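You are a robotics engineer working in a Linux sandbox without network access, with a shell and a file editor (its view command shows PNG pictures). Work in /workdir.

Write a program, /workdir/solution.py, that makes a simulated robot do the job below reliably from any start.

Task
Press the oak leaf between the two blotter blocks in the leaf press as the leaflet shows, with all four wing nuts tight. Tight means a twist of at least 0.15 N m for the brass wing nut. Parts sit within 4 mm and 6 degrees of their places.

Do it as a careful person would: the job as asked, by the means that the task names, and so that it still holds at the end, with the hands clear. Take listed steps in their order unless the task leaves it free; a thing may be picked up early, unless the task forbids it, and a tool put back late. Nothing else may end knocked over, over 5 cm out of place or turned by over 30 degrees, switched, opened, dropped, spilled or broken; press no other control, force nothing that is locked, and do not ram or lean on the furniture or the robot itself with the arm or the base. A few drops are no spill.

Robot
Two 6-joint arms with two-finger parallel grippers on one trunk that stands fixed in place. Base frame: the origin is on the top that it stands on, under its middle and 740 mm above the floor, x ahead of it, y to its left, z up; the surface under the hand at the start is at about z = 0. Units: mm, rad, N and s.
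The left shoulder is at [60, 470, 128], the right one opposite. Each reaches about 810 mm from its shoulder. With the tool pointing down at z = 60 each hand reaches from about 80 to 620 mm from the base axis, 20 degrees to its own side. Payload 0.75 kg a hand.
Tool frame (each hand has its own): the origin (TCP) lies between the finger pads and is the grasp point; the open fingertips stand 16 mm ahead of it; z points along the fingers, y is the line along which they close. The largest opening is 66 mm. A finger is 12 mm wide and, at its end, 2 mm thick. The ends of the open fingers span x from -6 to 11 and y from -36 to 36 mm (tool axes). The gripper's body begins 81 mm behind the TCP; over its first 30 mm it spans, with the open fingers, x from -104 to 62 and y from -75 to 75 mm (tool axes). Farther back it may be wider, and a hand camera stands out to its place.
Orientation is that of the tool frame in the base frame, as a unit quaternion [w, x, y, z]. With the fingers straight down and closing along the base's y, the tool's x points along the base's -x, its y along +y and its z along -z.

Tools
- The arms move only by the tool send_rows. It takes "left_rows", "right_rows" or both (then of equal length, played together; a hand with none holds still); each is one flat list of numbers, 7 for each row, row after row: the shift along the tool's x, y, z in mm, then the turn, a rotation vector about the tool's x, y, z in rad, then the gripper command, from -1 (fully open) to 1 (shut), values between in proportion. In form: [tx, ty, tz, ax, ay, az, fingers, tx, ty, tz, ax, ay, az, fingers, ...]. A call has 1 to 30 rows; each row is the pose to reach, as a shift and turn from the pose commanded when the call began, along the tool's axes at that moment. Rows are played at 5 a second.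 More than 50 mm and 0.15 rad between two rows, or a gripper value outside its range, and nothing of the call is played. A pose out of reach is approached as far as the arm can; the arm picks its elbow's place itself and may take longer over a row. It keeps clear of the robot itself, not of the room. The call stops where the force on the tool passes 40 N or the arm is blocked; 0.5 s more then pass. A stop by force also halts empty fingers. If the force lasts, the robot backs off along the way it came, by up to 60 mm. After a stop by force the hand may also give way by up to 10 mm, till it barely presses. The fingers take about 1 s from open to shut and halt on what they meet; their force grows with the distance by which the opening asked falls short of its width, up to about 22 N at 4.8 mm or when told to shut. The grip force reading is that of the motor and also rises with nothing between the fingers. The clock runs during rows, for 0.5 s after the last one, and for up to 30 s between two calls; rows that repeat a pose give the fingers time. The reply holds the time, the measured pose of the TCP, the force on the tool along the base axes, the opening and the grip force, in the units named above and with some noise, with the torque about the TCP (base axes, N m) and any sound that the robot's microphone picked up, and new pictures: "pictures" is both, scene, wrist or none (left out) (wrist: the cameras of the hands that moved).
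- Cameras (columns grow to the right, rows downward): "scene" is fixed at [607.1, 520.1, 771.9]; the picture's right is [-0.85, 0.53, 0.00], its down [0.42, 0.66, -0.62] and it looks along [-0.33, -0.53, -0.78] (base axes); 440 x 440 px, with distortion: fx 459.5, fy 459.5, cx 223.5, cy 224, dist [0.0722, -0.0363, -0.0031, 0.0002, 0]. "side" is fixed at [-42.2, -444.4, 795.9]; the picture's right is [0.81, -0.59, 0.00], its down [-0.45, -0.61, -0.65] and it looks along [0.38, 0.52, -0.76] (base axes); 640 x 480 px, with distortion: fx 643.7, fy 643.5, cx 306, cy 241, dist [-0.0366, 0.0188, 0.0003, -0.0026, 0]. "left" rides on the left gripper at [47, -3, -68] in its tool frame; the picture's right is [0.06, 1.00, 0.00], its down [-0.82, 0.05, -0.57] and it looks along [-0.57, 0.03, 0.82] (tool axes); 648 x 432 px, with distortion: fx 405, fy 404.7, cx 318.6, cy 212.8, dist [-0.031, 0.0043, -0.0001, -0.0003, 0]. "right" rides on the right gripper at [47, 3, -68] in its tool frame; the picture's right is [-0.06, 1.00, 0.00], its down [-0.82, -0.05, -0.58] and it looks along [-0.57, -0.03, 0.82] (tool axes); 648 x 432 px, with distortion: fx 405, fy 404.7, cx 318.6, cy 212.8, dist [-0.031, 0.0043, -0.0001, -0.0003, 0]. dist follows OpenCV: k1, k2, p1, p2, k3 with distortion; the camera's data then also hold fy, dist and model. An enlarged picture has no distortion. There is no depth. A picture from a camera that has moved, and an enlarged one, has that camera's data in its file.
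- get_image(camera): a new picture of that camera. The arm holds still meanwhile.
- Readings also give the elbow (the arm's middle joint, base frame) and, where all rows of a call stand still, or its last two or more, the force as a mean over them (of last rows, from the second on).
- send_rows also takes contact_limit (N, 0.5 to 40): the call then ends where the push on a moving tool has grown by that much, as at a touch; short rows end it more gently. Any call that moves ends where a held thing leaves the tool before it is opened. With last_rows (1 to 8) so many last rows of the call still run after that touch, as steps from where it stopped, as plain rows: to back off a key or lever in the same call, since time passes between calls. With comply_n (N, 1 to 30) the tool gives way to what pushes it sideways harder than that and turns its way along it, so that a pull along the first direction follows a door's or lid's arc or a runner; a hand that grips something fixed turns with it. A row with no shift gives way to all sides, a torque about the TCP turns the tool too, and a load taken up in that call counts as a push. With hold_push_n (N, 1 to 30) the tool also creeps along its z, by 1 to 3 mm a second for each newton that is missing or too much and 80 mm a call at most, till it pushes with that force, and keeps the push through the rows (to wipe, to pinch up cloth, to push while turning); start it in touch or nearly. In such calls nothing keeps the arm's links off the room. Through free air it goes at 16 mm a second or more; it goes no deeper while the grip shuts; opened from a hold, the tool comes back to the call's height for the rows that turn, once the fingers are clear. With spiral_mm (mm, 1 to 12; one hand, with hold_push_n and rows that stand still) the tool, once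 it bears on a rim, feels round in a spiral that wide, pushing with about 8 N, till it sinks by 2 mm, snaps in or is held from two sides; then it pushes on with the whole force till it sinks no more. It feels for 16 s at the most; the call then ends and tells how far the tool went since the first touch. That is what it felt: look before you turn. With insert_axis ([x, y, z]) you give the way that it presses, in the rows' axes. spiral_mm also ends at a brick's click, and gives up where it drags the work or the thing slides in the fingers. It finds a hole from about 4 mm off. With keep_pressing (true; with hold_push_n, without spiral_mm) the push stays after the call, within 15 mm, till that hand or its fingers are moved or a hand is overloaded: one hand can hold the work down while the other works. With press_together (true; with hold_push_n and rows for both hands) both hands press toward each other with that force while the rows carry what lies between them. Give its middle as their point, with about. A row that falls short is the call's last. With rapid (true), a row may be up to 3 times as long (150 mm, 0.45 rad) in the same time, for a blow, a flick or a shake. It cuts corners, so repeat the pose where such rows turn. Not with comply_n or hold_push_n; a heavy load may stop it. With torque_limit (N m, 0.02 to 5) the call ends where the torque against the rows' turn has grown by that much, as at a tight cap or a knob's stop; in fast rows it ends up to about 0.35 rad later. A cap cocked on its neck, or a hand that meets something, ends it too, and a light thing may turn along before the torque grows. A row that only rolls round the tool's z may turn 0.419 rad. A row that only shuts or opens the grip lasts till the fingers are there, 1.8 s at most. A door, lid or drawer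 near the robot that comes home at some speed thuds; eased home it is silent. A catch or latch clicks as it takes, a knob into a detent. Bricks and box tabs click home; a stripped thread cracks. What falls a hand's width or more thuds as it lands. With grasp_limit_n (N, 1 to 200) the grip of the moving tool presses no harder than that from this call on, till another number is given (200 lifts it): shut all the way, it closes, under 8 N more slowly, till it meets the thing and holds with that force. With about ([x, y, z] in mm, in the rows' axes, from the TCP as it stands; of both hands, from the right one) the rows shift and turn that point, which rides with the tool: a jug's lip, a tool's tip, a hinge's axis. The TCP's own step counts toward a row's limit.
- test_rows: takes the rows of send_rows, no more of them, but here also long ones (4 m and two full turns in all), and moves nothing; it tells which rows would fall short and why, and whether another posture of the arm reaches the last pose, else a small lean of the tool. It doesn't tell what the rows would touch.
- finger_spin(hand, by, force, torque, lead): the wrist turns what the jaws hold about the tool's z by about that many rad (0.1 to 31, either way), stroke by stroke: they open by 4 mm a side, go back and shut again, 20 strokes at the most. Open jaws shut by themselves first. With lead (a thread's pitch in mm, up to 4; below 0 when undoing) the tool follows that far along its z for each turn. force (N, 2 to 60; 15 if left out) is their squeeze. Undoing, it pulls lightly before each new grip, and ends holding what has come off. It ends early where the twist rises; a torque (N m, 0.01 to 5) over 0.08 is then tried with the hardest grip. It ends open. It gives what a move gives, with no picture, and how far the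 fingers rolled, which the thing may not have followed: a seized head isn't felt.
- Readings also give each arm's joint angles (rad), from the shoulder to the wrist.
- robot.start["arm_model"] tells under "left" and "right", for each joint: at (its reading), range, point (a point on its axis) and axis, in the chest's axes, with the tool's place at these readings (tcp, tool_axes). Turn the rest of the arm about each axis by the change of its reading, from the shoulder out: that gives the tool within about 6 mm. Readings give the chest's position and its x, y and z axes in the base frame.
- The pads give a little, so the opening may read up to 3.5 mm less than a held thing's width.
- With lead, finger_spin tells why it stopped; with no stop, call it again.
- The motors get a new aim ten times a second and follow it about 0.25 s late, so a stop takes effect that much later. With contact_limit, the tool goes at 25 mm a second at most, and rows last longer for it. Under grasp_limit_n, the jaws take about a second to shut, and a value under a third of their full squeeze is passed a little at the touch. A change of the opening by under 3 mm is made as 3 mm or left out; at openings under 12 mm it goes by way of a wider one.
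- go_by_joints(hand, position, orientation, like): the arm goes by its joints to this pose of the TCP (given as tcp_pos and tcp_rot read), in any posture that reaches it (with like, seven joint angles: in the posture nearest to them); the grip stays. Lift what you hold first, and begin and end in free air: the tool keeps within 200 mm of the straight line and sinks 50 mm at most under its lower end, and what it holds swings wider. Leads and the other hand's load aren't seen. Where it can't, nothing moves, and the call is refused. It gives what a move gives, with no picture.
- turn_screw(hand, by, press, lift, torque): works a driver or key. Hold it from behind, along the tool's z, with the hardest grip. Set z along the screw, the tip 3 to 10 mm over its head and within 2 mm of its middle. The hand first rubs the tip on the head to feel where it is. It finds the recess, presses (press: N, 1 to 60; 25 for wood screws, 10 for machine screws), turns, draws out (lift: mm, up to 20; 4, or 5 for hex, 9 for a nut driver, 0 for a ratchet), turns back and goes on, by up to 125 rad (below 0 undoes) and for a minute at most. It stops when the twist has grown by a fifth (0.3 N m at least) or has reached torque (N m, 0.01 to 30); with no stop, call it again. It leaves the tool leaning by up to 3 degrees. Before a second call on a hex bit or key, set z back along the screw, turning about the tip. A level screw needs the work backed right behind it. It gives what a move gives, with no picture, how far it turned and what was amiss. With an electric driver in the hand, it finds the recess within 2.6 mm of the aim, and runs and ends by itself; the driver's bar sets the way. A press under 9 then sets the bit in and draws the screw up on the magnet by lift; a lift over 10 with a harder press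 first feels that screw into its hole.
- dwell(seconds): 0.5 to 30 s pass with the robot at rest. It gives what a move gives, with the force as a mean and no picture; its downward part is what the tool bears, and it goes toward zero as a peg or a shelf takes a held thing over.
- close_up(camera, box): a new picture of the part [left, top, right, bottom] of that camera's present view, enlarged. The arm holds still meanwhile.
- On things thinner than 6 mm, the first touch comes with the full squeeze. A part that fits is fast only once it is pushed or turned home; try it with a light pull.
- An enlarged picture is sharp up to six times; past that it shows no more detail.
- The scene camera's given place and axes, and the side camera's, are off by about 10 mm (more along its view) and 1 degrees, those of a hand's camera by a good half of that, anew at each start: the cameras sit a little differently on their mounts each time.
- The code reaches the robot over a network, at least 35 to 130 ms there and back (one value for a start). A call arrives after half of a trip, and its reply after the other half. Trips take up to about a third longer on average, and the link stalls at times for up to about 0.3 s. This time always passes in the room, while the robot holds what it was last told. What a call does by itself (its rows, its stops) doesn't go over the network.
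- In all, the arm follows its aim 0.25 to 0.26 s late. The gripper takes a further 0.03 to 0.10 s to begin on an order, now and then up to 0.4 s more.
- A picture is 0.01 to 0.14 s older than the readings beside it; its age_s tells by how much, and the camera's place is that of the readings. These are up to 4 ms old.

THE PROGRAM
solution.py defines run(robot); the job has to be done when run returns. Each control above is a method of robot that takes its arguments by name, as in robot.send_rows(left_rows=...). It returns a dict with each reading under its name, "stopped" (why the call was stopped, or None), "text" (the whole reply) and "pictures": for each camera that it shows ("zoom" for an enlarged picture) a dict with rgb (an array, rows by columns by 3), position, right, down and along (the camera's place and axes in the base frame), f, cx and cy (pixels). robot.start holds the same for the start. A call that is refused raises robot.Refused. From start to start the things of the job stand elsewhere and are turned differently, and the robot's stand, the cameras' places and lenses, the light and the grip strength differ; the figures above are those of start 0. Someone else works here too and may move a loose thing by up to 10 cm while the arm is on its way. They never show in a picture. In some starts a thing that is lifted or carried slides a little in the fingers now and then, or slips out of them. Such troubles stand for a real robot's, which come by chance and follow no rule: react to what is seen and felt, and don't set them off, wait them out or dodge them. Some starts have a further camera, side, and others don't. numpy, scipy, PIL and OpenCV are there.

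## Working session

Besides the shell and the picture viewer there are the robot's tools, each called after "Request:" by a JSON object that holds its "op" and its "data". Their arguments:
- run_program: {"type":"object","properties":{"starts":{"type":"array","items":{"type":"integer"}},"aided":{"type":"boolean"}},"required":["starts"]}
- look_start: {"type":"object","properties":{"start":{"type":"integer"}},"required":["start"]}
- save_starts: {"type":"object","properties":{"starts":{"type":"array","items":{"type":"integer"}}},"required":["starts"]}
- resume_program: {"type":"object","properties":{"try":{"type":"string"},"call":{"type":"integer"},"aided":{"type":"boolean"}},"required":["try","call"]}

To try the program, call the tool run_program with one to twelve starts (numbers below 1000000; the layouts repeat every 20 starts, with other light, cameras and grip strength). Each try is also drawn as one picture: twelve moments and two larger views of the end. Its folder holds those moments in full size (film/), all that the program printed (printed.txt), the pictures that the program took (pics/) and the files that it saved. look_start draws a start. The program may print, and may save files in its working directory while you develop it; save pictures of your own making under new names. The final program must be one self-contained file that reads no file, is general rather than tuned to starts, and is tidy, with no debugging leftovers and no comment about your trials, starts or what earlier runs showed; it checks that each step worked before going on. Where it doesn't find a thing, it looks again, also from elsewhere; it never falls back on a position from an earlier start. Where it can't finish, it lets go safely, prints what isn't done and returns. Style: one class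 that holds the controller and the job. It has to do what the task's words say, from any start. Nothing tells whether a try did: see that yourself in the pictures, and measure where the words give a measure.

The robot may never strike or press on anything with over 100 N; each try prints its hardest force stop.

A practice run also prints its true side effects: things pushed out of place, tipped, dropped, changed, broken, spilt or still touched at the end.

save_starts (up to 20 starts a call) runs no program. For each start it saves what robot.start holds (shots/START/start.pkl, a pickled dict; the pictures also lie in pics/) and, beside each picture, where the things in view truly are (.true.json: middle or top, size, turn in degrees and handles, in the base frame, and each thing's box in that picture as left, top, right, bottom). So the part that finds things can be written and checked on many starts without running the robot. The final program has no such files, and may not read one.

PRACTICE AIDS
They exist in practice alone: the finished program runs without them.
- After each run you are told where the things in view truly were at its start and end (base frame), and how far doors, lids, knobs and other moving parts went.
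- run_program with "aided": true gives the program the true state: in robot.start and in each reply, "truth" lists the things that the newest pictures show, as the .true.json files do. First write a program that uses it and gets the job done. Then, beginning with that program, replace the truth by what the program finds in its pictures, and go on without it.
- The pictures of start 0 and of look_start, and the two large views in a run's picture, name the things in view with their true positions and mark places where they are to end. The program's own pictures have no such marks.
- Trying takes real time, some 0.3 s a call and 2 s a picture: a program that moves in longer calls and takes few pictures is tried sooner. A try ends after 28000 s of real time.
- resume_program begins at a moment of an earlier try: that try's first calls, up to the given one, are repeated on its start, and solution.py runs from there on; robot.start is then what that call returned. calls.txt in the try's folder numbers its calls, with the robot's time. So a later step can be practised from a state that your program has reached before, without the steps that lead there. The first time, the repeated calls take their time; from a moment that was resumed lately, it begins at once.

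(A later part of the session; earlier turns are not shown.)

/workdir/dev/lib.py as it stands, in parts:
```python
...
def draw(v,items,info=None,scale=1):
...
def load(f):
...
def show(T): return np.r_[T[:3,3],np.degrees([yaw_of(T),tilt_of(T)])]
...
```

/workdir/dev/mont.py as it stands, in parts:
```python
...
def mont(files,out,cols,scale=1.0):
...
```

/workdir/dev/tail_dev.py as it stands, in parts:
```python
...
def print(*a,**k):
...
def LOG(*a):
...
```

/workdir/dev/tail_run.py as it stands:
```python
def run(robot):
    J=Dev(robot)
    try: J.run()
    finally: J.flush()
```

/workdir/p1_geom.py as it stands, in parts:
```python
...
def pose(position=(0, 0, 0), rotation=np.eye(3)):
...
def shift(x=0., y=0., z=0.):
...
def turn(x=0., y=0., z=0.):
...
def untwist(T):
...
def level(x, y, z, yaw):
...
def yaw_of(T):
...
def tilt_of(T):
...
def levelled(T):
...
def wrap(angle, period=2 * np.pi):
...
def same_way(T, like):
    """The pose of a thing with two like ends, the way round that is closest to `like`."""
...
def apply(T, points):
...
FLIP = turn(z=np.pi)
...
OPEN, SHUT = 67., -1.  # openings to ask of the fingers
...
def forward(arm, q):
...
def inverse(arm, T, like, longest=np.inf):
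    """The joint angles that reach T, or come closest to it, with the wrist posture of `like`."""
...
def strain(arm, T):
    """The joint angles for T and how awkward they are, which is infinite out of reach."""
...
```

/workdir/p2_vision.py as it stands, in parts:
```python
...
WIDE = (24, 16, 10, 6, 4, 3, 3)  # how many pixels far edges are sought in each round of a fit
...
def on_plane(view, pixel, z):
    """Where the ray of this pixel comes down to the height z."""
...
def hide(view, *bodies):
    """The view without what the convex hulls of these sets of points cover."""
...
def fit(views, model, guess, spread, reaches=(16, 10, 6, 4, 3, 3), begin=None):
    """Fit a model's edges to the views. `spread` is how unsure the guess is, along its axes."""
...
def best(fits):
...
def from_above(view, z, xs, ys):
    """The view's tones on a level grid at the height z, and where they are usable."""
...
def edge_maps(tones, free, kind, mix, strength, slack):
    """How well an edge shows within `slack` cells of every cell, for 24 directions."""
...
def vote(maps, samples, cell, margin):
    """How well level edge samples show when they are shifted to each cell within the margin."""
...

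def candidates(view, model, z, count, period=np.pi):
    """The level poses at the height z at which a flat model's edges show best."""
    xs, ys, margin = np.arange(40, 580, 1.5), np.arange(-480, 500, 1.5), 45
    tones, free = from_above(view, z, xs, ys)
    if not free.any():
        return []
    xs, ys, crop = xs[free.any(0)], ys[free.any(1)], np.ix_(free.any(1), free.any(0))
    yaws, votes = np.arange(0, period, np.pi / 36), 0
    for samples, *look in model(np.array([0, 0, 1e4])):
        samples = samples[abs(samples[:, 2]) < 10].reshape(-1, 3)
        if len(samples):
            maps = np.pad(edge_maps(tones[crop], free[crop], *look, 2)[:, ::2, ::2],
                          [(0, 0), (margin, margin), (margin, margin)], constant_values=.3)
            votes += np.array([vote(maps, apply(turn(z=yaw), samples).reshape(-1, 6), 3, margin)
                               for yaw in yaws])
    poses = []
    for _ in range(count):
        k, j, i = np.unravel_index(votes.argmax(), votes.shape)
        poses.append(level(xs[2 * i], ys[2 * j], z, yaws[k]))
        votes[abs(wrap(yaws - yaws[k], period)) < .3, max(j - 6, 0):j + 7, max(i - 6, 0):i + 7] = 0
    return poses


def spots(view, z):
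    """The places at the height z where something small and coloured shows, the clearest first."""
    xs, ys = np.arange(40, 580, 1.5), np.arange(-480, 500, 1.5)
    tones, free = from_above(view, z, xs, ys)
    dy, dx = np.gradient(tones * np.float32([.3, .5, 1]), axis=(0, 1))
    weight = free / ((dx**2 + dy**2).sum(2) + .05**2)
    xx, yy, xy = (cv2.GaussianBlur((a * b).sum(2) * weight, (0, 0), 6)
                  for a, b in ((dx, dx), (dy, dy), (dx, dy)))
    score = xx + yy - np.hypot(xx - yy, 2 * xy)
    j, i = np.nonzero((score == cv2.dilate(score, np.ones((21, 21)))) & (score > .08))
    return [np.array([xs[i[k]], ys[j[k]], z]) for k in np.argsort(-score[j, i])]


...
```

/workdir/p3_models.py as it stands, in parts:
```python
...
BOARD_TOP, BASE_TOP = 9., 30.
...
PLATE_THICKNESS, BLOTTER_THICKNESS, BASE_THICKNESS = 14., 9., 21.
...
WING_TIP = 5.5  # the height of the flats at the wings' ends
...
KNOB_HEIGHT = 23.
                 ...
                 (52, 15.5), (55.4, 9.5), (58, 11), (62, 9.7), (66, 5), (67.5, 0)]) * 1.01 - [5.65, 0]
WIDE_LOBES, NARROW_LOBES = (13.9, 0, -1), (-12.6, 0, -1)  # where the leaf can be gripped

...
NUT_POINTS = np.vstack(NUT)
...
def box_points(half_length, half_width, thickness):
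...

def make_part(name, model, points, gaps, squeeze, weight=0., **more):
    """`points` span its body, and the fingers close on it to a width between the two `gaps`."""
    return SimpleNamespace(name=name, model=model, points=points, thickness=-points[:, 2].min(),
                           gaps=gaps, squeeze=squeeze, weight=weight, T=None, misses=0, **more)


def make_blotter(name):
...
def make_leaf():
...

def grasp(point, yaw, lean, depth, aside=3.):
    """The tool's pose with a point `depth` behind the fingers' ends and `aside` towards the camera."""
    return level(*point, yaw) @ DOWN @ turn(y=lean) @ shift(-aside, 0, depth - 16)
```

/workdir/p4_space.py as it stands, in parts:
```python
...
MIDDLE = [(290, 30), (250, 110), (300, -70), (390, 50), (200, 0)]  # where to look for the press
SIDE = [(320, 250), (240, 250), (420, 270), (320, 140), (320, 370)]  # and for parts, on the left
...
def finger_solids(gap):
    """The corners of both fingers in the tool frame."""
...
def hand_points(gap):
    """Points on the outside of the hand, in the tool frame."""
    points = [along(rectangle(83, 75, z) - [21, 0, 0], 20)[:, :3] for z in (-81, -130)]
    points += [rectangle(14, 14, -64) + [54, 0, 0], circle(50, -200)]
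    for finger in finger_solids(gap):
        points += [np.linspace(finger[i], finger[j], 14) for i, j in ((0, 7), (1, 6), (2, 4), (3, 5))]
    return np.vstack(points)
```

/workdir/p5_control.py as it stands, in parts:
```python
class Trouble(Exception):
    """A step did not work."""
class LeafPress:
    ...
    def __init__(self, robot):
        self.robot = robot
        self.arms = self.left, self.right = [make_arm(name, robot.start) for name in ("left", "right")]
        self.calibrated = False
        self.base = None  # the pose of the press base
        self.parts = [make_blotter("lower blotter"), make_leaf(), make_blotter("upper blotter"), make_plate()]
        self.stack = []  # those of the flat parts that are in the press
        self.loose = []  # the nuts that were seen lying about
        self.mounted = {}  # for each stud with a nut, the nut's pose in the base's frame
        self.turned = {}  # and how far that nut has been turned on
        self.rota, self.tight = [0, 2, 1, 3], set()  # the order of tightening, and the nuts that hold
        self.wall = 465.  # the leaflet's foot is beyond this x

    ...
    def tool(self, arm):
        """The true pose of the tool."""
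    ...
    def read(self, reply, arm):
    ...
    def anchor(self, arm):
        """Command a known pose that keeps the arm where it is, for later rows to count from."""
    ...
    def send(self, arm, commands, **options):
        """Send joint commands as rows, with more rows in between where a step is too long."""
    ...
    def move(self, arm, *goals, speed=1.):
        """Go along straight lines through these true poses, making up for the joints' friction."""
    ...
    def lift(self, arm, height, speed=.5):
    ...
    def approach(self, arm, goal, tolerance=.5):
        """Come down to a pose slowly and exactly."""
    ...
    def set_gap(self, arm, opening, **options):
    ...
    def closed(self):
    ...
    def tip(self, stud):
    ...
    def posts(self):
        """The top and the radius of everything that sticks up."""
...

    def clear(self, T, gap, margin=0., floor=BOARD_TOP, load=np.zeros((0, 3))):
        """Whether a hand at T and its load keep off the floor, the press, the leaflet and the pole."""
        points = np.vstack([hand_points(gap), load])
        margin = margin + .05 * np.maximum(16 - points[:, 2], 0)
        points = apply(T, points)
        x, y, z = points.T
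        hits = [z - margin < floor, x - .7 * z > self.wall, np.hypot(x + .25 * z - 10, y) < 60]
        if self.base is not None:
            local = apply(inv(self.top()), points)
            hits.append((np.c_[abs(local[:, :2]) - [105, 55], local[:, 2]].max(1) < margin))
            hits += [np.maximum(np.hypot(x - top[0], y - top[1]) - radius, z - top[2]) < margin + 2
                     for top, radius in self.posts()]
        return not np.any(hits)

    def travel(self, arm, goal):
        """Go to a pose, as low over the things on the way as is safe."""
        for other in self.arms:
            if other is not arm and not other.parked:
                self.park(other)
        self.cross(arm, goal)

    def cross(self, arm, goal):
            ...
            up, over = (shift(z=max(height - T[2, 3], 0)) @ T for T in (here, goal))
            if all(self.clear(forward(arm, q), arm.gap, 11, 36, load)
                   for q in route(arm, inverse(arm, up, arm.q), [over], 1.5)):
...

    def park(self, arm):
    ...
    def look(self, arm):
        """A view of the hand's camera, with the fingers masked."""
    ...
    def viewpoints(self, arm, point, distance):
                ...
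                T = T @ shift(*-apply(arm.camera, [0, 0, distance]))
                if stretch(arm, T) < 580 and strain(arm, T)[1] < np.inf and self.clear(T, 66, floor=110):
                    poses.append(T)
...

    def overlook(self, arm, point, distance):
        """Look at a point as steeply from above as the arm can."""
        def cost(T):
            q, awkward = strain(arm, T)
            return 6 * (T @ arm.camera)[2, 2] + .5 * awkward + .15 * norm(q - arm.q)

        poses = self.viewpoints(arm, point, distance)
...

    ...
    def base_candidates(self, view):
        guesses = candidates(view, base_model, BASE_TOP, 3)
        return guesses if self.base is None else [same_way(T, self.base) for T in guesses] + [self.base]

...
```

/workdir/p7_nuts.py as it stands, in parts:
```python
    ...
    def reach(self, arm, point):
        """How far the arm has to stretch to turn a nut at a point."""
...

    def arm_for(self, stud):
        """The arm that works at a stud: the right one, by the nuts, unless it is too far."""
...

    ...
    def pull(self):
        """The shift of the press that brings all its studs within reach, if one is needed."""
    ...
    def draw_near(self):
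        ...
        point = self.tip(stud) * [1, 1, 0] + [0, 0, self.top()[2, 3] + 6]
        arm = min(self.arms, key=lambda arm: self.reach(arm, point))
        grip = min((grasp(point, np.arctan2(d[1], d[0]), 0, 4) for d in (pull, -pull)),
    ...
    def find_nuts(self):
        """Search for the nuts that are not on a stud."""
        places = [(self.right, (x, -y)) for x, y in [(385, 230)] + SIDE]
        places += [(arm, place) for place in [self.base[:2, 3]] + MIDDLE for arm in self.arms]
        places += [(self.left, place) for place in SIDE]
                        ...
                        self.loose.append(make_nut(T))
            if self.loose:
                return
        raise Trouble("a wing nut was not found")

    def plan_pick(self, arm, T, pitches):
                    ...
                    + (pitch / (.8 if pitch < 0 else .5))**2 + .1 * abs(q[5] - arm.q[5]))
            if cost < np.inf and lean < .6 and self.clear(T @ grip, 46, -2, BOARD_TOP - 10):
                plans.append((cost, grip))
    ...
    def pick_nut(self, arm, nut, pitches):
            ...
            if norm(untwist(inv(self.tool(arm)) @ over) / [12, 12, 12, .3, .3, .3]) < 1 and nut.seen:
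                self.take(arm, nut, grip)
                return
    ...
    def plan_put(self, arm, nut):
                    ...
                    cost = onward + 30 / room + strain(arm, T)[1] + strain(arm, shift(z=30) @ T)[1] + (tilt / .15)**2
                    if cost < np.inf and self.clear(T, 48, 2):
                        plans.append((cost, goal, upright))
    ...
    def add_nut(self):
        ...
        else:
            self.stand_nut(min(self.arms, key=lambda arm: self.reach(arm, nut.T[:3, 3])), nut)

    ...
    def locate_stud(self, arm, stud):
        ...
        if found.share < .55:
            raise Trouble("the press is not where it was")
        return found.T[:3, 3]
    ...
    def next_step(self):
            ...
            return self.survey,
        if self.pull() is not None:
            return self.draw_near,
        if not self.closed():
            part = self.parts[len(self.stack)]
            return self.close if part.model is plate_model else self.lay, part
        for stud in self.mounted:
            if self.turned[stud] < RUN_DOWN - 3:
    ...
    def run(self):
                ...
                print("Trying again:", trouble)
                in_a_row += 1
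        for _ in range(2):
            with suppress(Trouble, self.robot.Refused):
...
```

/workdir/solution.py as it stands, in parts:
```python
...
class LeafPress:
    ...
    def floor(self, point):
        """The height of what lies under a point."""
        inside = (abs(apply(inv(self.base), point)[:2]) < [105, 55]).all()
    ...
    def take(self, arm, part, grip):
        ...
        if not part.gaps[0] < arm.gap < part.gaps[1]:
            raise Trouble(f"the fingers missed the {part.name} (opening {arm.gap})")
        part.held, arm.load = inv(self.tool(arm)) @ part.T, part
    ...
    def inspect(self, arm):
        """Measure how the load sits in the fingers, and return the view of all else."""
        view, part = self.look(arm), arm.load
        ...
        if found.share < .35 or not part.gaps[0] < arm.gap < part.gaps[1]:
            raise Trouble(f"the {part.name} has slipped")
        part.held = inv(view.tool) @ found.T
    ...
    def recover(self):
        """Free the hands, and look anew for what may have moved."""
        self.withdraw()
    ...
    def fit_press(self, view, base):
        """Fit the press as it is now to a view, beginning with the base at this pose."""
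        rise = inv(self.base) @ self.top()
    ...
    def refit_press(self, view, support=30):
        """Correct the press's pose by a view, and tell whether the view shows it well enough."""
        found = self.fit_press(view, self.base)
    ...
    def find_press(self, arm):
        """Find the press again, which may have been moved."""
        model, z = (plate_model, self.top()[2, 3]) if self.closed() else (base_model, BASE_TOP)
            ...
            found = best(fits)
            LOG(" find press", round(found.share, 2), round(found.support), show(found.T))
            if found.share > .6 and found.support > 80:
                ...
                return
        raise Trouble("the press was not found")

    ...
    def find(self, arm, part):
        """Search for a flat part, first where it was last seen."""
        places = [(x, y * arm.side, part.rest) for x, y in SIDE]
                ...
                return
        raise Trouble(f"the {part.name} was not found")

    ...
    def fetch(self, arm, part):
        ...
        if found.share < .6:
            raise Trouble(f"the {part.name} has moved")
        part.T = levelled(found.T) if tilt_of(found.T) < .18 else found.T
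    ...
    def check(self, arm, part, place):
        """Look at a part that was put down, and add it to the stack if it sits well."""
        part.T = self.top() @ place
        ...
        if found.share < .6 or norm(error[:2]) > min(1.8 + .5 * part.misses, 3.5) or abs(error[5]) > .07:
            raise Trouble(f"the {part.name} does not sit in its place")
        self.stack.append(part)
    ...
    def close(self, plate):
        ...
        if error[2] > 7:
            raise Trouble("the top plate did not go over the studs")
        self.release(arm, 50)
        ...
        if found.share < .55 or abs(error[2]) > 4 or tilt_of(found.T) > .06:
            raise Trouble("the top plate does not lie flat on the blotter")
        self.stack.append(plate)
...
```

View /workdir/dev/m1.png

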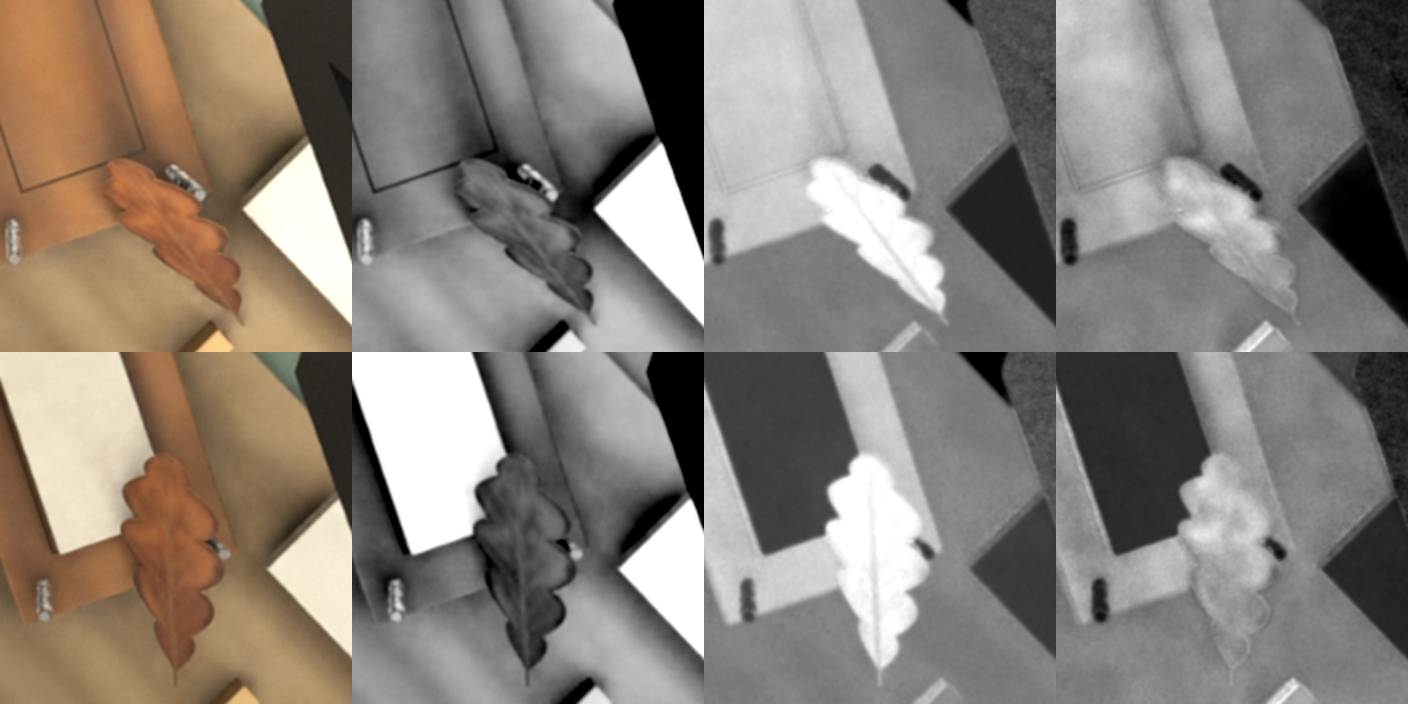

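```bash
cd /workdir && python3 - <<'E'
s=open('p2_vision.py').read()
a=s.index('def candidates('); b=s.index('def spots(')
new='''def candidates(view, model, point, count, period=np.pi, reach=330):
    """The level poses within reach of a point, at its height, at which a flat model shows best."""
    steps, margin = np.arange(-reach, reach, 1.5), 45
    tones, free = from_above(view, point[2], point[0] + steps, point[1] + steps)
    if not free.any():
        return []
    xs, ys = point[0] + steps[free.any(0)], point[1] + steps[free.any(1)]
    crop, yaws, votes = np.ix_(free.any(1), free.any(0)), np.arange(0, period, np.pi / 36), 0
    for samples, *look in model(np.array([0, 0, 1e4])):
        samples = samples[abs(samples[:, 2]) < 10].reshape(-1, 3)
        if len(samples):
            maps = np.pad(edge_maps(tones[crop], free[crop], *look, 2)[:, ::2, ::2],
                          [(0, 0), (margin, margin), (margin, margin)], constant_values=.3)
            votes += np.array([vote(maps, apply(turn(z=yaw), samples).reshape(-1, 6), 3, margin)
                               for yaw in yaws])
    poses = []
    for _ in range(count):
        k, j, i = np.unravel_index(votes.argmax(), votes.shape)
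        poses.append(level(xs[2 * i], ys[2 * j], point[2], yaws[k]))
        votes[abs(wrap(yaws - yaws[k], period)) < .3, max(j - 6, 0):j + 7, max(i - 6, 0):i + 7] = 0
    return poses


def slanted_candidates(view, model, point, period):
    """Likely poses of a flat model that may lean on something near a point."""
    poses, seen = [], copy(view)
    for slope, heading in [(0, 0), *product((.35, .7), np.arange(8) * np.pi / 4)]:
        plane = shift(*point) @ turn(slope * np.cos(heading), slope * np.sin(heading))
        seen.T = inv(plane) @ view.T
        poses += [plane @ T for T in candidates(seen, model, np.zeros(3), 2, period, 140)]
    return poses


'''
open('p2_vision.py','w').write(s[:a]+new+s[b:])
E
cat > dev/t8.py <<'E'
exec(open('/workdir/dev/lib.py').read())
import time
ims=[]
for fs,part,pt in [(['023_start18/v102','023_start18/v104'],make_leaf(),(275,130,30)),(['021_start18/v133','021_start18/v135'],make_leaf(),(240,125,30)),(['043_start6/v056','043_start6/v059'],make_blotter('b'),(320,150,30))]:
    vs=[load('/workdir/runs/'+f+'.npz') for f in fs]; t=time.time()
    C=slanted_candidates(vs[0],part.model,np.array(pt,float),part.period); t1=time.time()
    F=sorted([fit(vs[:1],part.model,T,[20,20,20,.3,.3,.2]) for T in C],key=lambda f:-f.support); t2=time.time()
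    G=sorted([fit(vs,part.model,f.T,[20,20,20,.3,.3,.2],(32,)+WIDE) for f in F[:10]],key=lambda f:-f.support); t3=time.time()
    print(fs,t1-t,t2-t1,t3-t2)
    for f in F[:6]: print('  ',round(f.share,2),round(f.support),show(f.T))
    for f in G[:5]: print(' >',round(f.share,2),round(f.support),show(f.T))
    ims+=[draw(v,[(G[0].T,part.model)]) for v in vs]
mont(ims,'/workdir/dev/m1.png',2,1)
E
python3 dev/t8.py
```

```text
['023_start18/v102', '023_start18/v104'] 4.33700156211853 0.5728623867034912 0.3966062068939209
   0.68 109 [ 276.25  178.18   28.53 -106.86   51.98]
   0.61 99 [ 276.87  178.54   21.58 -104.83   50.22]
   0.43 69 [277.11 176.18   6.44 -95.51  42.62]
   0.42 67 [274.36 189.3  -22.1  -96.95  24.87]
   0.39 62 [272.8  181.36   0.69 -99.88  26.23]
   0.38 61 [ 272.77  178.47    9.49 -100.78   29.7 ]
 > 0.72 231 [ 276.06  169.39   44.81 -107.55   53.95]
 > 0.72 231 [ 276.06  169.39   44.81 -107.55   53.95]
 > 0.71 230 [ 276.06  169.41   44.74 -107.57   53.98]
 > 0.42 135 [ 276.22  174.93   33.98 -106.74   52.36]
 > 0.37 119 [ 276.36  181.55   21.58 -106.24   50.91]
['021_start18/v133', '021_start18/v135'] 4.178222179412842 0.5707461833953857 0.394453763961792
   0.82 132 [ 278.44  145.23   50.18 -134.55   48.55]
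   0.82 132 [ 278.44  145.21   50.22 -134.56   48.58]
   0.82 132 [ 278.44  145.24   50.13 -134.55   48.56]
   0.46 74 [ 275.79  149.18   35.94 -131.14   31.94]
   0.4 64 [ 273.    146.41   41.62 -131.46   25.72]
   0.39 64 [ 269.23  138.02   45.37 -124.67   57.29]
 > 0.74 239 [ 278.83  144.2    52.57 -135.02   49.42]
 > 0.74 239 [ 278.83  144.2    52.57 -135.01   49.41]
 > 0.74 239 [ 278.83  144.2    52.57 -135.01   49.4 ]
 > 0.74 239 [ 278.82  144.2    52.58 -135.02   49.41]
 > 0.74 239 [ 278.83  144.2    52.58 -135.02   49.42]
['043_start6/v056', '043_start6/v059'] 1.6411304473876953 0.6839680671691895 0.4131171703338623
   0.93 114 [340.86 164.17  27.39  68.58   7.24]
   0.93 114 [340.84 164.16  27.31  68.57   7.18]
   0.93 114 [340.85 164.18  27.3   68.58   7.28]
   0.93 114 [340.86 164.19  27.36  68.59   7.3 ]
   0.93 114 [340.85 164.18  27.33  68.58   7.27]
   0.93 114 [340.85 164.17  27.33  68.57   7.23]
 > 0.89 160 [341.03 164.03  30.68  68.85   8.36]
 > 0.89 160 [341.03 164.03  30.69  68.85   8.35]
 > 0.89 160 [341.03 164.03  30.69  68.85   8.36]
 > 0.89 160 [341.03 164.03  30.69  68.85   8.35]
 > 0.89 160 [341.03 164.03  30.69  68.85   8.35]
```

View /workdir/dev/m1.png

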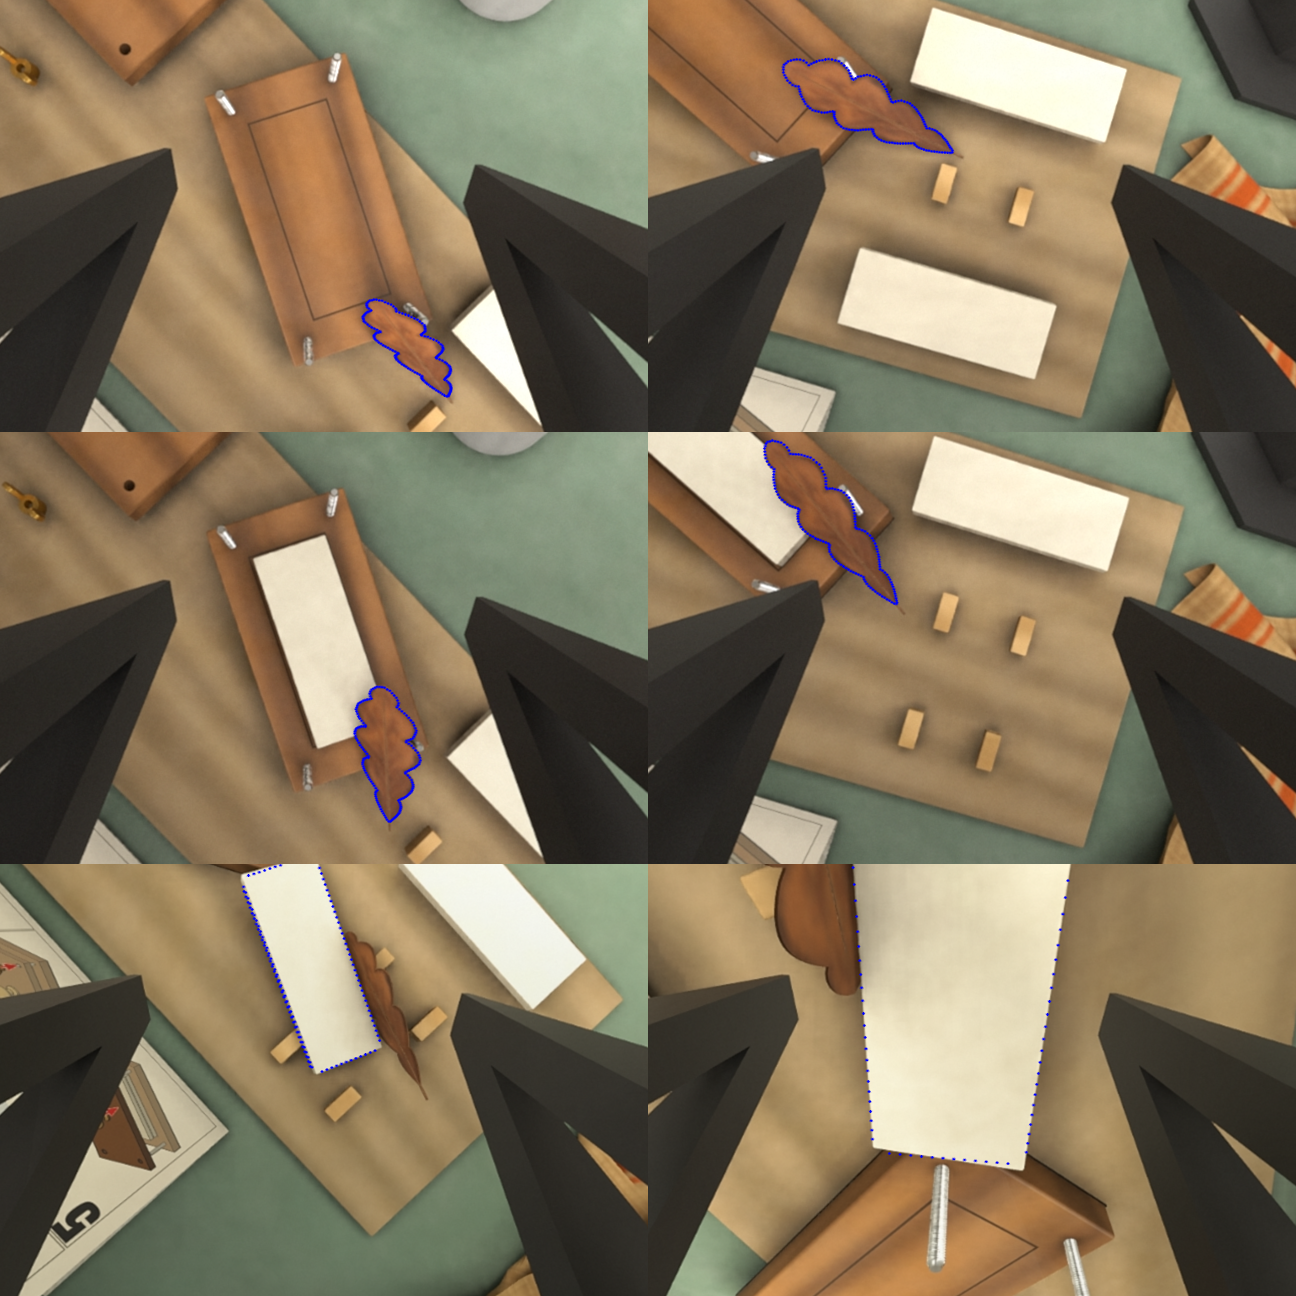

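```bash
cd /workdir && python3 - <<'E'
s=open('p3_models.py').read()
a=s.index('def make_part('); b=s.index('def grasp(')
s=s[:a]+'''def make_part(name, model, points, handles, squeeze, weight=0., **more):
    """`points` span its body. A handle is a place to grip it: x, z and the width there."""
    return SimpleNamespace(name=name, model=model, points=points, thickness=-points[:, 2].min(),
                           handles=handles, squeeze=squeeze, weight=weight,
                           T=None, home=None, tried=[], misses=0, **more)


def make_blotter(name):
    return make_part(name, blotter_model, box_points(74, 28, BLOTTER_THICKNESS),
                     [(x, -2, 56) for x in (0, -22, 22, -44, 44)], 10, rest=30, period=np.pi, depth=4.5)


def make_leaf():
    return make_part("leaf", leaf_model, box_points(62, 26, 2), LOBES, 10,
                     rest=23, period=2 * np.pi, depth=5.5)


def make_plate():
    return make_part("top plate", plate_model, box_points(105, 55, PLATE_THICKNESS),
                     [(0, KNOB_HEIGHT, 31)], 200, 1.4, rest=33, period=np.pi, depth=8)


def make_nut(T):
    nut = make_part("wing nut", nut_model, NUT_POINTS, [(0, WING_TIP, 35.8)], 15)
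    nut.T, nut.seen = T, False
    return nut


def make_grip(T, width, push=0, side=0):
    """The tool's pose in a part's frame, the part's width there, how far to press the fingers on
    the ground, and for a grip on the faces, from which side it comes."""
    return SimpleNamespace(T=T, width=width, opening=min(max(width + 11, 24), OPEN), push=push, side=side)


'''+s[b:]
s=s.replace("WIDE_LOBES, NARROW_LOBES = (13.9, 0, -1), (-12.6, 0, -1)  # where the leaf can be gripped","LOBES = [(13.9, -1, 52), (-12.6, -1, 43), (36.3, -1, 47)]")
open('p3_models.py','w').write(s)

s=open('p4_space.py').read()
s=s.replace("""        points += [np.linspace(finger[i], finger[j], 14) for i, j in ((0, 7), (1, 6), (2, 4), (3, 5))]
""","""        edges = np.linspace(finger[:4], finger[[7, 6, 4, 5]], 14)
        points += [*edges, *(edges[:, ::2] + edges[:, 1::2]) / 2]
""")
open('p4_space.py','w').write(s)

s=open('p5_control.py').read()
a=s.index('    def clear('); b=s.index('    def travel(')
s=s[:a]+'''    def room(self, T, gap, floor=BOARD_TOP, load=np.zeros((0, 3))):
        """How far a hand at T and its load keep off the floor, the press, the leaflet and the pole."""
        points = np.vstack([hand_points(gap), load])
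        x, y, z = apply(T, points).T
        if (x - .7 * z > self.wall).any() or (np.hypot(x + .25 * z - 10, y) < 60).any():
            return -np.inf
        distances = [z - floor]
        if self.base is not None:
            local = apply(inv(self.top()) @ T, points)
            distances.append(np.c_[abs(local[:, :2]) - [105, 55], local[:, 2]].max(1))
            distances += [np.maximum(np.hypot(x - top[0], y - top[1]) - radius, z - top[2]) - 2
                          for top, radius in self.posts()]
        return (np.min(distances, 0) - .05 * np.maximum(16 - points[:, 2], 0)).min()

'''+s[b:]
s=s.replace("self.clear(forward(arm, q), arm.gap, 11, 36, load)","self.room(forward(arm, q), arm.gap, 36, load) > 11")
s=s.replace("self.clear(T, 66, floor=110)","self.room(T, 66, 110) > 0")
s=s.replace('''    def overlook(self, arm, point, distance):
        """Look at a point as steeply from above as the arm can."""
        def cost(T):
            q, awkward = strain(arm, T)
            return 6 * (T @ arm.camera)[2, 2] + .5 * awkward + .15 * norm(q - arm.q)
''','''    def overlook(self, arm, point, distance, *views):
        """Look at a point as steeply from above as the arm can, from elsewhere than these views."""
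        def cost(T):
            (q, awkward), camera = strain(arm, T), T @ arm.camera
            alike = sum(max(120 - norm(camera[:3, 3] - view.T[:3, 3]), 0) for view in views)
            return 6 * camera[2, 2] + .5 * awkward + .15 * norm(q - arm.q) + .1 * alike
''')
s=s.replace("candidates(view, base_model, BASE_TOP, 3)","candidates(view, base_model, on_plane(view, view.K[:2, 2], BASE_TOP), 3)")
s=s.replace("""        self.loose = []  # the nuts that were seen lying about
""","""        self.doubt = False  # whether something went wrong since the stack was last checked
        self.loose = []  # the nuts that were seen lying about
        self.fallen = []  # the places where nuts fell
""")
open('p5_control.py','w').write(s)

s=open('p7_nuts.py').read()
s=s.replace("self.clear(T @ grip, 46, -2, BOARD_TOP - 10)","self.room(T @ grip, 46, BOARD_TOP - 10) > -2").replace("self.clear(T, 48, 2)","self.room(T, 48) > 2")
s=s.replace("self.take(arm, nut, grip)","self.take(arm, nut, make_grip(grip, nut.handles[0][2]))")
s=s.replace("""        places = [(self.right, (x, -y)) for x, y in [(385, 230)] + SIDE]
""","""        places = [(self.nearest(place), place[:2]) for place in self.fallen]
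        places += [(self.right, (x, -y)) for x, y in [(385, 230)] + SIDE]
""").replace("""            if self.loose:
                return
""","""            self.fallen = self.fallen[1:]
            if self.loose:
                return
""")
s=s.replace("min(self.arms, key=lambda arm: self.reach(arm, point))","self.nearest(point)").replace("min(self.arms, key=lambda arm: self.reach(arm, nut.T[:3, 3]))","self.nearest(nut.T[:3, 3])")
s=s.replace('''    def arm_for(self''','''    def nearest(self, point):
        return min(self.arms, key=lambda arm: self.reach(arm, point))

    def arm_for(self''')
s=s.replace("""            part = self.parts[len(self.stack)]
            return self.close if part.model is plate_model else self.lay, part
""","""            return self.add_part, self.parts[len(self.stack)]
""")
s=s.replace("""        if self.pull() is not None:
""","""        if any(part.home is None for part in self.parts[:3]):
            return self.take_stock,
        if self.pull() is not None:
""")
s=s.replace("""                in_a_row += 1
""","""                in_a_row, self.doubt = in_a_row + 1, True
""")
open('p7_nuts.py','w').write(s)
E
cat > p6_job.py <<'E'

    # --------------------------------------------------------------------------- handling

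    def over_press(self, points):
        return (abs(apply(inv(self.base), points)[..., :2]) < [105, 55]).all(-1)

    def floor(self, point):
        """The height of what lies under a point."""
        return self.top()[2, 3] if self.over_press(point) else BOARD_TOP

    def holds(self, arm, slack=0):
        """Whether the fingers are as far apart as their load is wide."""
        return -5.5 - slack < arm.gap - arm.load.grip.width < 3

    def take(self, arm, part, grip):
        """Pick up a part, with the hand in front of it."""
        self.set_gap(arm, grip.opening)
        self.move(arm, part.T @ grip.T @ shift(z=-14))
        self.approach(arm, part.T @ grip.T, .7)
        if grip.push:
            self.send(arm, [inverse(arm, forward(arm, arm.command) @ shift(z=grip.push), arm.command)] * 3)
        LOG(" at", untwist(inv(part.T @ grip.T) @ self.tool(arm))[:3])
        self.set_gap(arm, SHUT, grasp_limit_n=part.squeeze)
        part.grip, part.held, arm.load = grip, inv(self.tool(arm)) @ part.T, part
        LOG(" gap", arm.gap, grip.width)
        if not self.holds(arm):
            arm.load = None
            raise Trouble(f"the fingers missed the {part.name}")
        self.lift(arm, 22)

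    def inspect(self, arm):
        """Measure how the load sits in the fingers, and return the view of all else."""
        view, part = self.look(arm), arm.load
        guess = view.tool @ part.held
        found = best(fit([view], part.model, guess, [3, 3, 2, .06, .06, .06], WIDE, shift(x, y) @ guess)
                     for x, y in product((-3, 0, 3), repeat=2))
        LOG(" held", part.name, round(found.share, 2), untwist(inv(guess) @ found.T) * [1, 1, 1, 57, 57, 57], arm.gap)
        if found.share < .35 or not self.holds(arm, 4):
            raise Trouble(f"the {part.name} has slipped")
        part.held = inv(view.tool) @ found.T
        return hide(view, apply(found.T, part.points))

    def release(self, arm, height, back=0):
        """Open the fingers a little, draw them back and take the hand up."""
        arm.load = None
        gap = arm.gap
        for more in (4.5, 11):  # in two steps, as a light part may spring aside
            self.set_gap(arm, min(gap + more, OPEN), grasp_limit_n=200)
        if back:
            self.move(arm, self.tool(arm) @ shift(z=-back), speed=.3)
        self.lift(arm, 12, .3)
        self.lift(arm, height - 12, 1)

    def put_back(self, arm):
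        """Put the load back where it was taken, unless it is a nut that sits on its stud."""
        part, T = arm.load, self.tool(arm)
        if not self.holds(arm, 8):
            way = (part.T - T)[:2, 3]  # the hand went on a little after it lost the part
            part.T = shift(*T[:2, 3] + way * min(1, 45 / norm(way)), BASE_TOP)
            self.fallen += [part.T[:3, 3]] * (part.model is nut_model)
        elif all(norm(T[:3, 3] - self.tip(stud)) > 32 for stud in self.mounted):
            self.lift(arm, max(130 - T[2, 3], 5))
            self.cross(arm, shift(z=25) @ part.T @ inv(part.held))
            with suppress(Trouble):
                self.approach(arm, shift(z=2) @ part.T @ inv(part.held), 1)
            self.anchor(arm)

    def withdraw(self):
        """Free the hands and take them away."""
        for arm in self.arms:
            if not arm.parked:
                self.anchor(arm)
                if arm.load:
                    self.put_back(arm)
                self.release(arm, 40, 15)
                self.park(arm)

    def recover(self):
        """Free the hands, and look anew for what may have moved."""
        self.withdraw()
        self.loose = []
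        if self.calibrated:
            with suppress(Trouble):  # a fallen part may cover it
                self.find_press(self.nearest(self.base[:3, 3]))

    # -------------------------------------------------------------------------- the press

    def fit_press(self, view, base):
        """Fit the press as it is now to a view, beginning with the base at this pose."""
        rise = inv(self.base) @ self.top()
        if self.closed():
            view = hide(view, *[apply(base @ T, NUT_POINTS) for T in self.mounted.values()])
            found = fit([view], plate_model, base @ rise, [5, 5, .2, .005, .005, .04], WIDE)
            found.T[2, 3] = self.top()[2, 3]
        else:
            view = hide(view, *[apply(base @ rise, box_points(74, 28, rise[2, 3]))] * bool(self.stack))
            found, rise = fit([view], base_model, base, [5, 5, 3, .01, .01, .04], WIDE), np.eye(4)
        found.T = levelled(found.T) @ inv(rise)
        return found

    def refit_press(self, view, support=30):
        """Correct the press's pose by a view, and tell whether the view shows it well enough."""
        found = self.fit_press(view, self.base)
        LOG(" press", round(found.share, 2), round(found.support), untwist(inv(self.base) @ found.T)[[0, 1, 2, 5]] * [1, 1, 1, 57])
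        shown = found.share > (.55 if self.closed() else .42) and found.support > support
        if shown:
            self.base = found.T
        return shown

    def find_press(self, arm):
        """Find the press again, which may have been moved."""
        model, z = (plate_model, self.top()[2, 3]) if self.closed() else (base_model, BASE_TOP)
        for place in [self.base[:2, 3]] + MIDDLE:
            view = self.overlook(arm, (*place, z), 270)
            fits = [self.fit_press(view, self.base)]
            if fits[0].share < .75:
                fits += [self.fit_press(view, shift(z=self.base[2, 3] - z) @ same_way(guess, self.base))
                         for guess in candidates(view, model, (*place, z), 4)]
            found = best(fits)
            moved = norm(found.T[:2, 3] - self.base[:2, 3])
            LOG(" find press", round(found.share, 2), round(found.support), show(found.T))
            if found.share > (.6 if moved > 4 else .45) and found.support > 80:
                for part in self.stack:
                    part.T = found.T @ inv(self.base) @ part.T
                self.base, self.origin = found.T, found.T[:2, 3] if moved > 20 else self.origin
                return
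        raise Trouble("the press was not found")

    # ------------------------------------------------------------------ finding flat parts

    def ranked(self, part, views, guesses, spread, share):
        """The fits to views that may be this part and not a thing like it, the likeliest first."""
        others = [self.base] + [other.T for other in self.parts
                                if other is not part and other.model is part.model and other.T is not None]
        near = (self.base if part.T is None else part.T)[:3, 3]
        whole = len(views) * sum(len(group[0]) for group in part.model(np.array([0, 0, 1e4])))
        fits = [fit(views, part.model, guess, spread, (32,) * (len(views) > 1) + WIDE[1:]) for guess in guesses]
        fits = [found for found in fits if found.share > share and found.support > .65 * share * whole
                and not any((abs(untwist(inv(same_way(T, found.T)) @ found.T))
                             < [90, 12, 5.5, .2, .1, .2]).all() for T in others)]
        return sorted(fits, key=lambda found: norm(found.T[:3, 3] - near) / 1200 - found.support / whole)

    def find_level(self, part, view, place):
        """The pose of a flat part that lies level in a view, or None."""
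        guesses = candidates(view, part.model, place, 4, part.period)
        fits = self.ranked(part, [view], guesses, [8, 8, 8, .04, .04, .08], .75)
        return levelled(fits[0].T) if fits else None

    def find_slanted(self, part, views, place):
        """The pose of a flat part that lies anyhow in two views, or None."""
        spread, guesses = [20, 20, 20, .3, .3, .2], []
        for view in views:
            poses = candidates(view, part.model, place, 4, part.period)
            poses += slanted_candidates(view, part.model, place, part.period)
            guesses += [found.T for found in self.ranked(part, [view], poses, spread, .35)[:8]]
        fits = self.ranked(part, views, guesses, spread, .55)
        LOG("  slanted", [(round(f.share, 2), round(f.support)) for f in fits])
        if not fits:
            return None
        return levelled(fits[0].T) if tilt_of(fits[0].T) < .05 else fits[0].T

    def find(self, arm, part):
        """Search for a flat part, first where it was last seen."""
        places = [(x, y * arm.side, part.rest) for x, y in SIDE]
        if part.T is not None:
            places = [part.T[:3, 3], self.top()[:3, 3]] + places
        for place in places:
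            view = self.overlook(arm, place, 300)
            T = None if self.doubt else self.find_level(part, view, place)
            if T is None:
                T = self.find_slanted(part, [view, self.overlook(arm, place, 300, view)], place)
            if T is not None:
                part.T, part.home = T, levelled(T) if part.home is None else part.home
                LOG(part.name, show(T))
                return
        raise Trouble(f"the {part.name} was not found")

    def take_stock(self):
        """See where the blotters and the leaf lie. The leaflet stands beyond them."""
        for part in self.parts[:3]:
            self.find(self.left, part)
            self.wall = max(self.wall, min(part.T[0, 3] + 65, 510))
        self.doubt = False

    # ---------------------------------------------------------------- handling flat parts

    def edge_grips(self, part, handles):
        """The grips across a flat part at these handles, each with how bad it is."""
        for x, z, width in handles:
            ends = apply(part.T, [(x, width / 2, z), (x, -width / 2, z)])
            depth = np.clip(min(end[2] - self.floor(end) for end in ends) + 1, 2, part.depth)
            push = 5 * (part.model is leaf_model and depth < part.depth)
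            for yaw in np.arange(0, 2 * np.pi, np.pi / 12 if part.model is plate_model else np.pi):
                for lean in np.radians([0, 10, -10, 20, -20, 30, -30, 38]):
                    yield (make_grip(grasp((x, 0, z), yaw, lean, depth, 4), width, push),
                           8 * abs(lean) + abs(np.sin(yaw)) + abs(x) / 15)

    def face_grips(self, part):
        """The grips on both faces of a flat part, over one of its long edges, each with how bad it is."""
        for (x, _, width), side in product(part.handles, (1, -1)):
            edge = shift(x, side * width / 2, -part.thickness / 2) @ turn(x=-side * np.pi / 2)
            for yaw, lean in product((0, np.pi), np.radians([0, 20, -20])):
                yield (make_grip(edge @ grasp((0, 0, 0), yaw, lean, 11), part.thickness, side=side),
                       2 + 4 * abs(lean) + abs(x) / 15)

    def plan_carry(self, arm, part):
        """The best grip and the best way round for a part on the stack, if it can go there at once."""
        plans = []
        for grip, bad in self.edge_grips(part, part.handles[:1]):
            for place in (shift(z=part.thickness), level(0, 0, part.thickness, np.pi)):
                poses = [shift(z=z) @ T @ grip.T for T in (part.T, self.top() @ place) for z in (7, 40)]
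                cost = bad + sum(strain(arm, T)[1] for T in poses)
                if cost < np.inf and all(self.room(T, 66, 0) > -3 for T in poses):
                    plans.append((cost, grip, place))
        return min(plans, key=lambda plan: plan[0])[1:] if plans else None

    def plan_rescue(self, arm, part):
        """The best grip for a part that lies badly, and the pose in which to let it go."""
        plans, half = [], part.points[:, 1].max()
        on_blotter = part.model is leaf_model and self.floor(part.T[:3, 3]) > BASE_TOP + 5
        grips = list(self.edge_grips(part, part.handles))
        for grip, bad in grips + list(self.face_grips(part)) * (part.model is not plate_model):
            poses = [part.T @ grip.T @ shift(z=-back) for back in (0, 10, 25, 45)]
            bad += sum(strain(arm, T)[1] for T in poses[::3]) + 4 * (np.pi - tilt_of(poses[0]))**2
            bad += 6 * sum(norm(grip.T[:3, 3] - point) < 12 for point in part.tried)
            bad += 9 * (on_blotter and grip.opening > 56)  # the fingers would close on the blotter
            if bad == np.inf:
                continue
            bad += min(min(self.room(T, grip.opening, min(BOARD_TOP, part.T[2, 3] - part.thickness))
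                           for T in poses) + 1, 0)**2 / 3
            for way in (np.eye(4), FLIP):
                goal = part.home @ way
                if grip.side:  # slanted, so that it falls flat on the stack
                    goal = (self.top() @ way @ shift(y=-grip.side * half) @ turn(x=grip.side * .65)
                            @ shift(0, grip.side * half, part.thickness))
                cost = bad + strain(arm, goal @ grip.T)[1]
                if cost < np.inf and self.room(shift(z=5) @ goal @ grip.T, grip.opening) > 0:
                    plans.append((cost, grip, goal))
        if not plans:
            raise Trouble(f"the {part.name} lies out of reach")
        LOG(" rescue", [(round(p[0], 1), p[1].side, round(p[1].T[0, 3])) for p in sorted(plans, key=lambda plan: plan[0])[:12:2]])
        return min(plans, key=lambda plan: plan[0])[1:]

    def fetch(self, arm, part, grip):
        """Pick up a flat part, after a close look unless that would show it edge on."""
        part.tried.append(grip.T[:3, 3])
        self.travel(arm, part.T @ grip.T @ shift(z=-45))
        if not grip.side:
            found = fit([self.look(arm)], part.model, part.T, [5, 5, 2, .015, .015, .05], WIDE)
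            LOG(" refit", round(found.share, 2), round(found.support), untwist(inv(part.T) @ found.T) * [1, 1, 1, 57, 57, 57])
            if found.share < (.6 if len(part.tried) < 3 else .4):
                raise Trouble(f"the {part.name} has moved")
            part.T = levelled(found.T) if tilt_of(part.T) < .01 else found.T
        self.take(arm, part, grip)
        part.tried = []

    def rescue(self, arm, part):
        """Take a part that has fallen or sits badly to where it can be gripped well."""
        grip, goal = self.plan_rescue(arm, part)
        self.fetch(arm, part, grip)
        part.T = goal
        self.lift(arm, 30)
        self.travel(arm, shift(z=30) @ goal @ inv(part.held))
        if not grip.side:
            with suppress(Trouble):  # as a part that hangs aslant has to be put down, too
                self.inspect(arm)
        self.approach(arm, shift(z=2) @ goal @ inv(part.held), 1)
        self.release(arm, 40, 25 * abs(grip.side))

    def check(self, arm, part):
        """Look at a part that was put down, and add it to the stack if it sits well."""
        self.set_gap(arm, OPEN)
        view = self.look(arm)
        found = fit([view], part.model, part.T, [4, 4, 3, .01, .01, .05], WIDE)
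        if not self.refit_press(hide(view, apply(found.T, part.points))):
            raise Trouble("the press is not where it was")
        error = untwist(inv(self.top() @ part.place) @ found.T)
        LOG(" check", round(found.share, 2), error[[0, 1, 2, 5]] * [1, 1, 1, 57])
        if found.share < .6 or norm(error[:2]) > min(2.3 + .5 * part.misses, 3.5) or abs(error[5]) > .07:
            part.misses += 1
            raise Trouble(f"the {part.name} does not sit in its place")
        self.stack.append(part)

    def review(self, arm):
        """Make sure that the uppermost part in the press still sits well."""
        if self.stack:
            self.find_press(arm)
            self.stack[-1].misses += 1
            self.check(arm, self.stack.pop())
        self.doubt = False

    def lay(self, arm, part):
        """Lay the blotter or leaf in the hand on the stack."""
        over = shift(z=self.tip(0)[2] + 16 - self.top()[2, 3]) @ self.top() @ part.place @ inv(part.held)
        aside = self.base[:2, 1] * np.sign(self.base[:2, 1] @ (arm.shoulder - self.base[:3, 3])[:2])
        self.travel(arm, shift(*55 * aside) @ over)
        found = self.fit_press(self.inspect(arm), self.base)
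        LOG(" aside", round(found.share, 2), round(found.support), untwist(inv(self.base) @ found.T)[[0, 1, 5]] * [1, 1, 57])
        if found.share < .4 or norm(found.T[:3, 3] - self.base[:3, 3]) > 8:
            raise Trouble("the press is not where it was")
        self.move(arm, over, shift(z=13) @ self.top() @ part.place @ inv(part.held), speed=.7)
        if not self.refit_press(self.inspect(arm)):
            raise Trouble("the press is not where it was")
        lowest = apply(inv(part.held), np.vstack(finger_solids(arm.gap)))[:, 2].min()
        goal = shift(z=2 + max(-lowest - part.thickness, 0)) @ self.top() @ part.place
        self.approach(arm, goal @ inv(part.held))
        LOG(" put", untwist(inv(goal) @ self.tool(arm) @ part.held) * [1, 1, 1, 57, 57, 57])
        part.T = self.top() @ part.place
        self.release(arm, 55)
        self.check(arm, part)

    def close(self, arm, plate):
        """Lower the top plate in the hand over the studs."""
        seat, studs = self.top() @ plate.place, self.tip(0)[2] - self.top()[2, 3]
        self.travel(arm, shift(z=studs + 16) @ seat @ inv(plate.held))
        self.inspect(arm)
        self.approach(arm, shift(z=studs + 5) @ seat @ inv(plate.held), .4)
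        LOG(" over", untwist(inv(seat) @ self.tool(arm) @ plate.held) * [1, 1, 1, 57, 57, 57])
        self.lift(arm, -10, .15)
        LOG(" in", untwist(inv(seat) @ self.tool(arm) @ plate.held) * [1, 1, 1, 57, 57, 57])
        self.move(arm, shift(z=1.5) @ seat @ inv(plate.held), speed=.15)
        error = untwist(inv(seat) @ self.tool(arm) @ plate.held)
        LOG(" seat", error * [1, 1, 1, 57, 57, 57])
        if error[2] > 7:
            raise Trouble("the top plate did not go over the studs")
        plate.T = seat
        self.release(arm, 50)
        found = fit([self.overlook(arm, seat[:3, 3], 250)], plate_model, seat, [4, 4, 4, .04, .04, .04], WIDE)
        LOG(" plate", round(found.share, 2), untwist(inv(seat) @ found.T) * [1, 1, 1, 57, 57, 57])
        if found.share < .55 or not self.accept_plate(plate, found.T):
            raise Trouble("the top plate does not lie flat on the blotter")

    def accept_plate(self, plate, T):
        """Add the top plate to the stack if it lies flat on it at this pose, and tell whether it does."""
        T = same_way(T, self.base)
        error = untwist(inv(self.top() @ shift(z=plate.thickness)) @ T)
        if (abs(error) < [12, 12, 4, .06, .06, .1]).all():
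            self.stack.append(plate)
            self.base = level(*T[:2, 3], self.base[2, 3], yaw_of(T))
        return self.closed()

    def add_part(self, part):
        """Take the next flat part a step further on its way into the press."""
        arm = self.right if part.model is plate_model else self.left
        if arm is self.right and not self.doubt:
            self.find_press(arm)
        self.find(arm, part)
        if arm is self.right and self.accept_plate(part, part.T):
            return
        plan = self.plan_carry(arm, part)
        if plan is None or self.over_press(apply(part.T, part.points)).any() or tilt_of(part.T) > .5 or len(part.tried) > 1:
            self.doubt = True
            self.rescue(arm, part)
        elif self.doubt:
            self.review(arm)
        else:
            grip, part.place = plan
            self.fetch(arm, part, grip)
            (self.close if arm is self.right else self.lay)(arm, part)
E
python3 dev/build.py dev/tail_dev.py dev/tail_run.py; grep -n "self.clear\|\.gaps\|NARROW\|WIDE_LOBES" p*.py
```

```text
1725 lines
```

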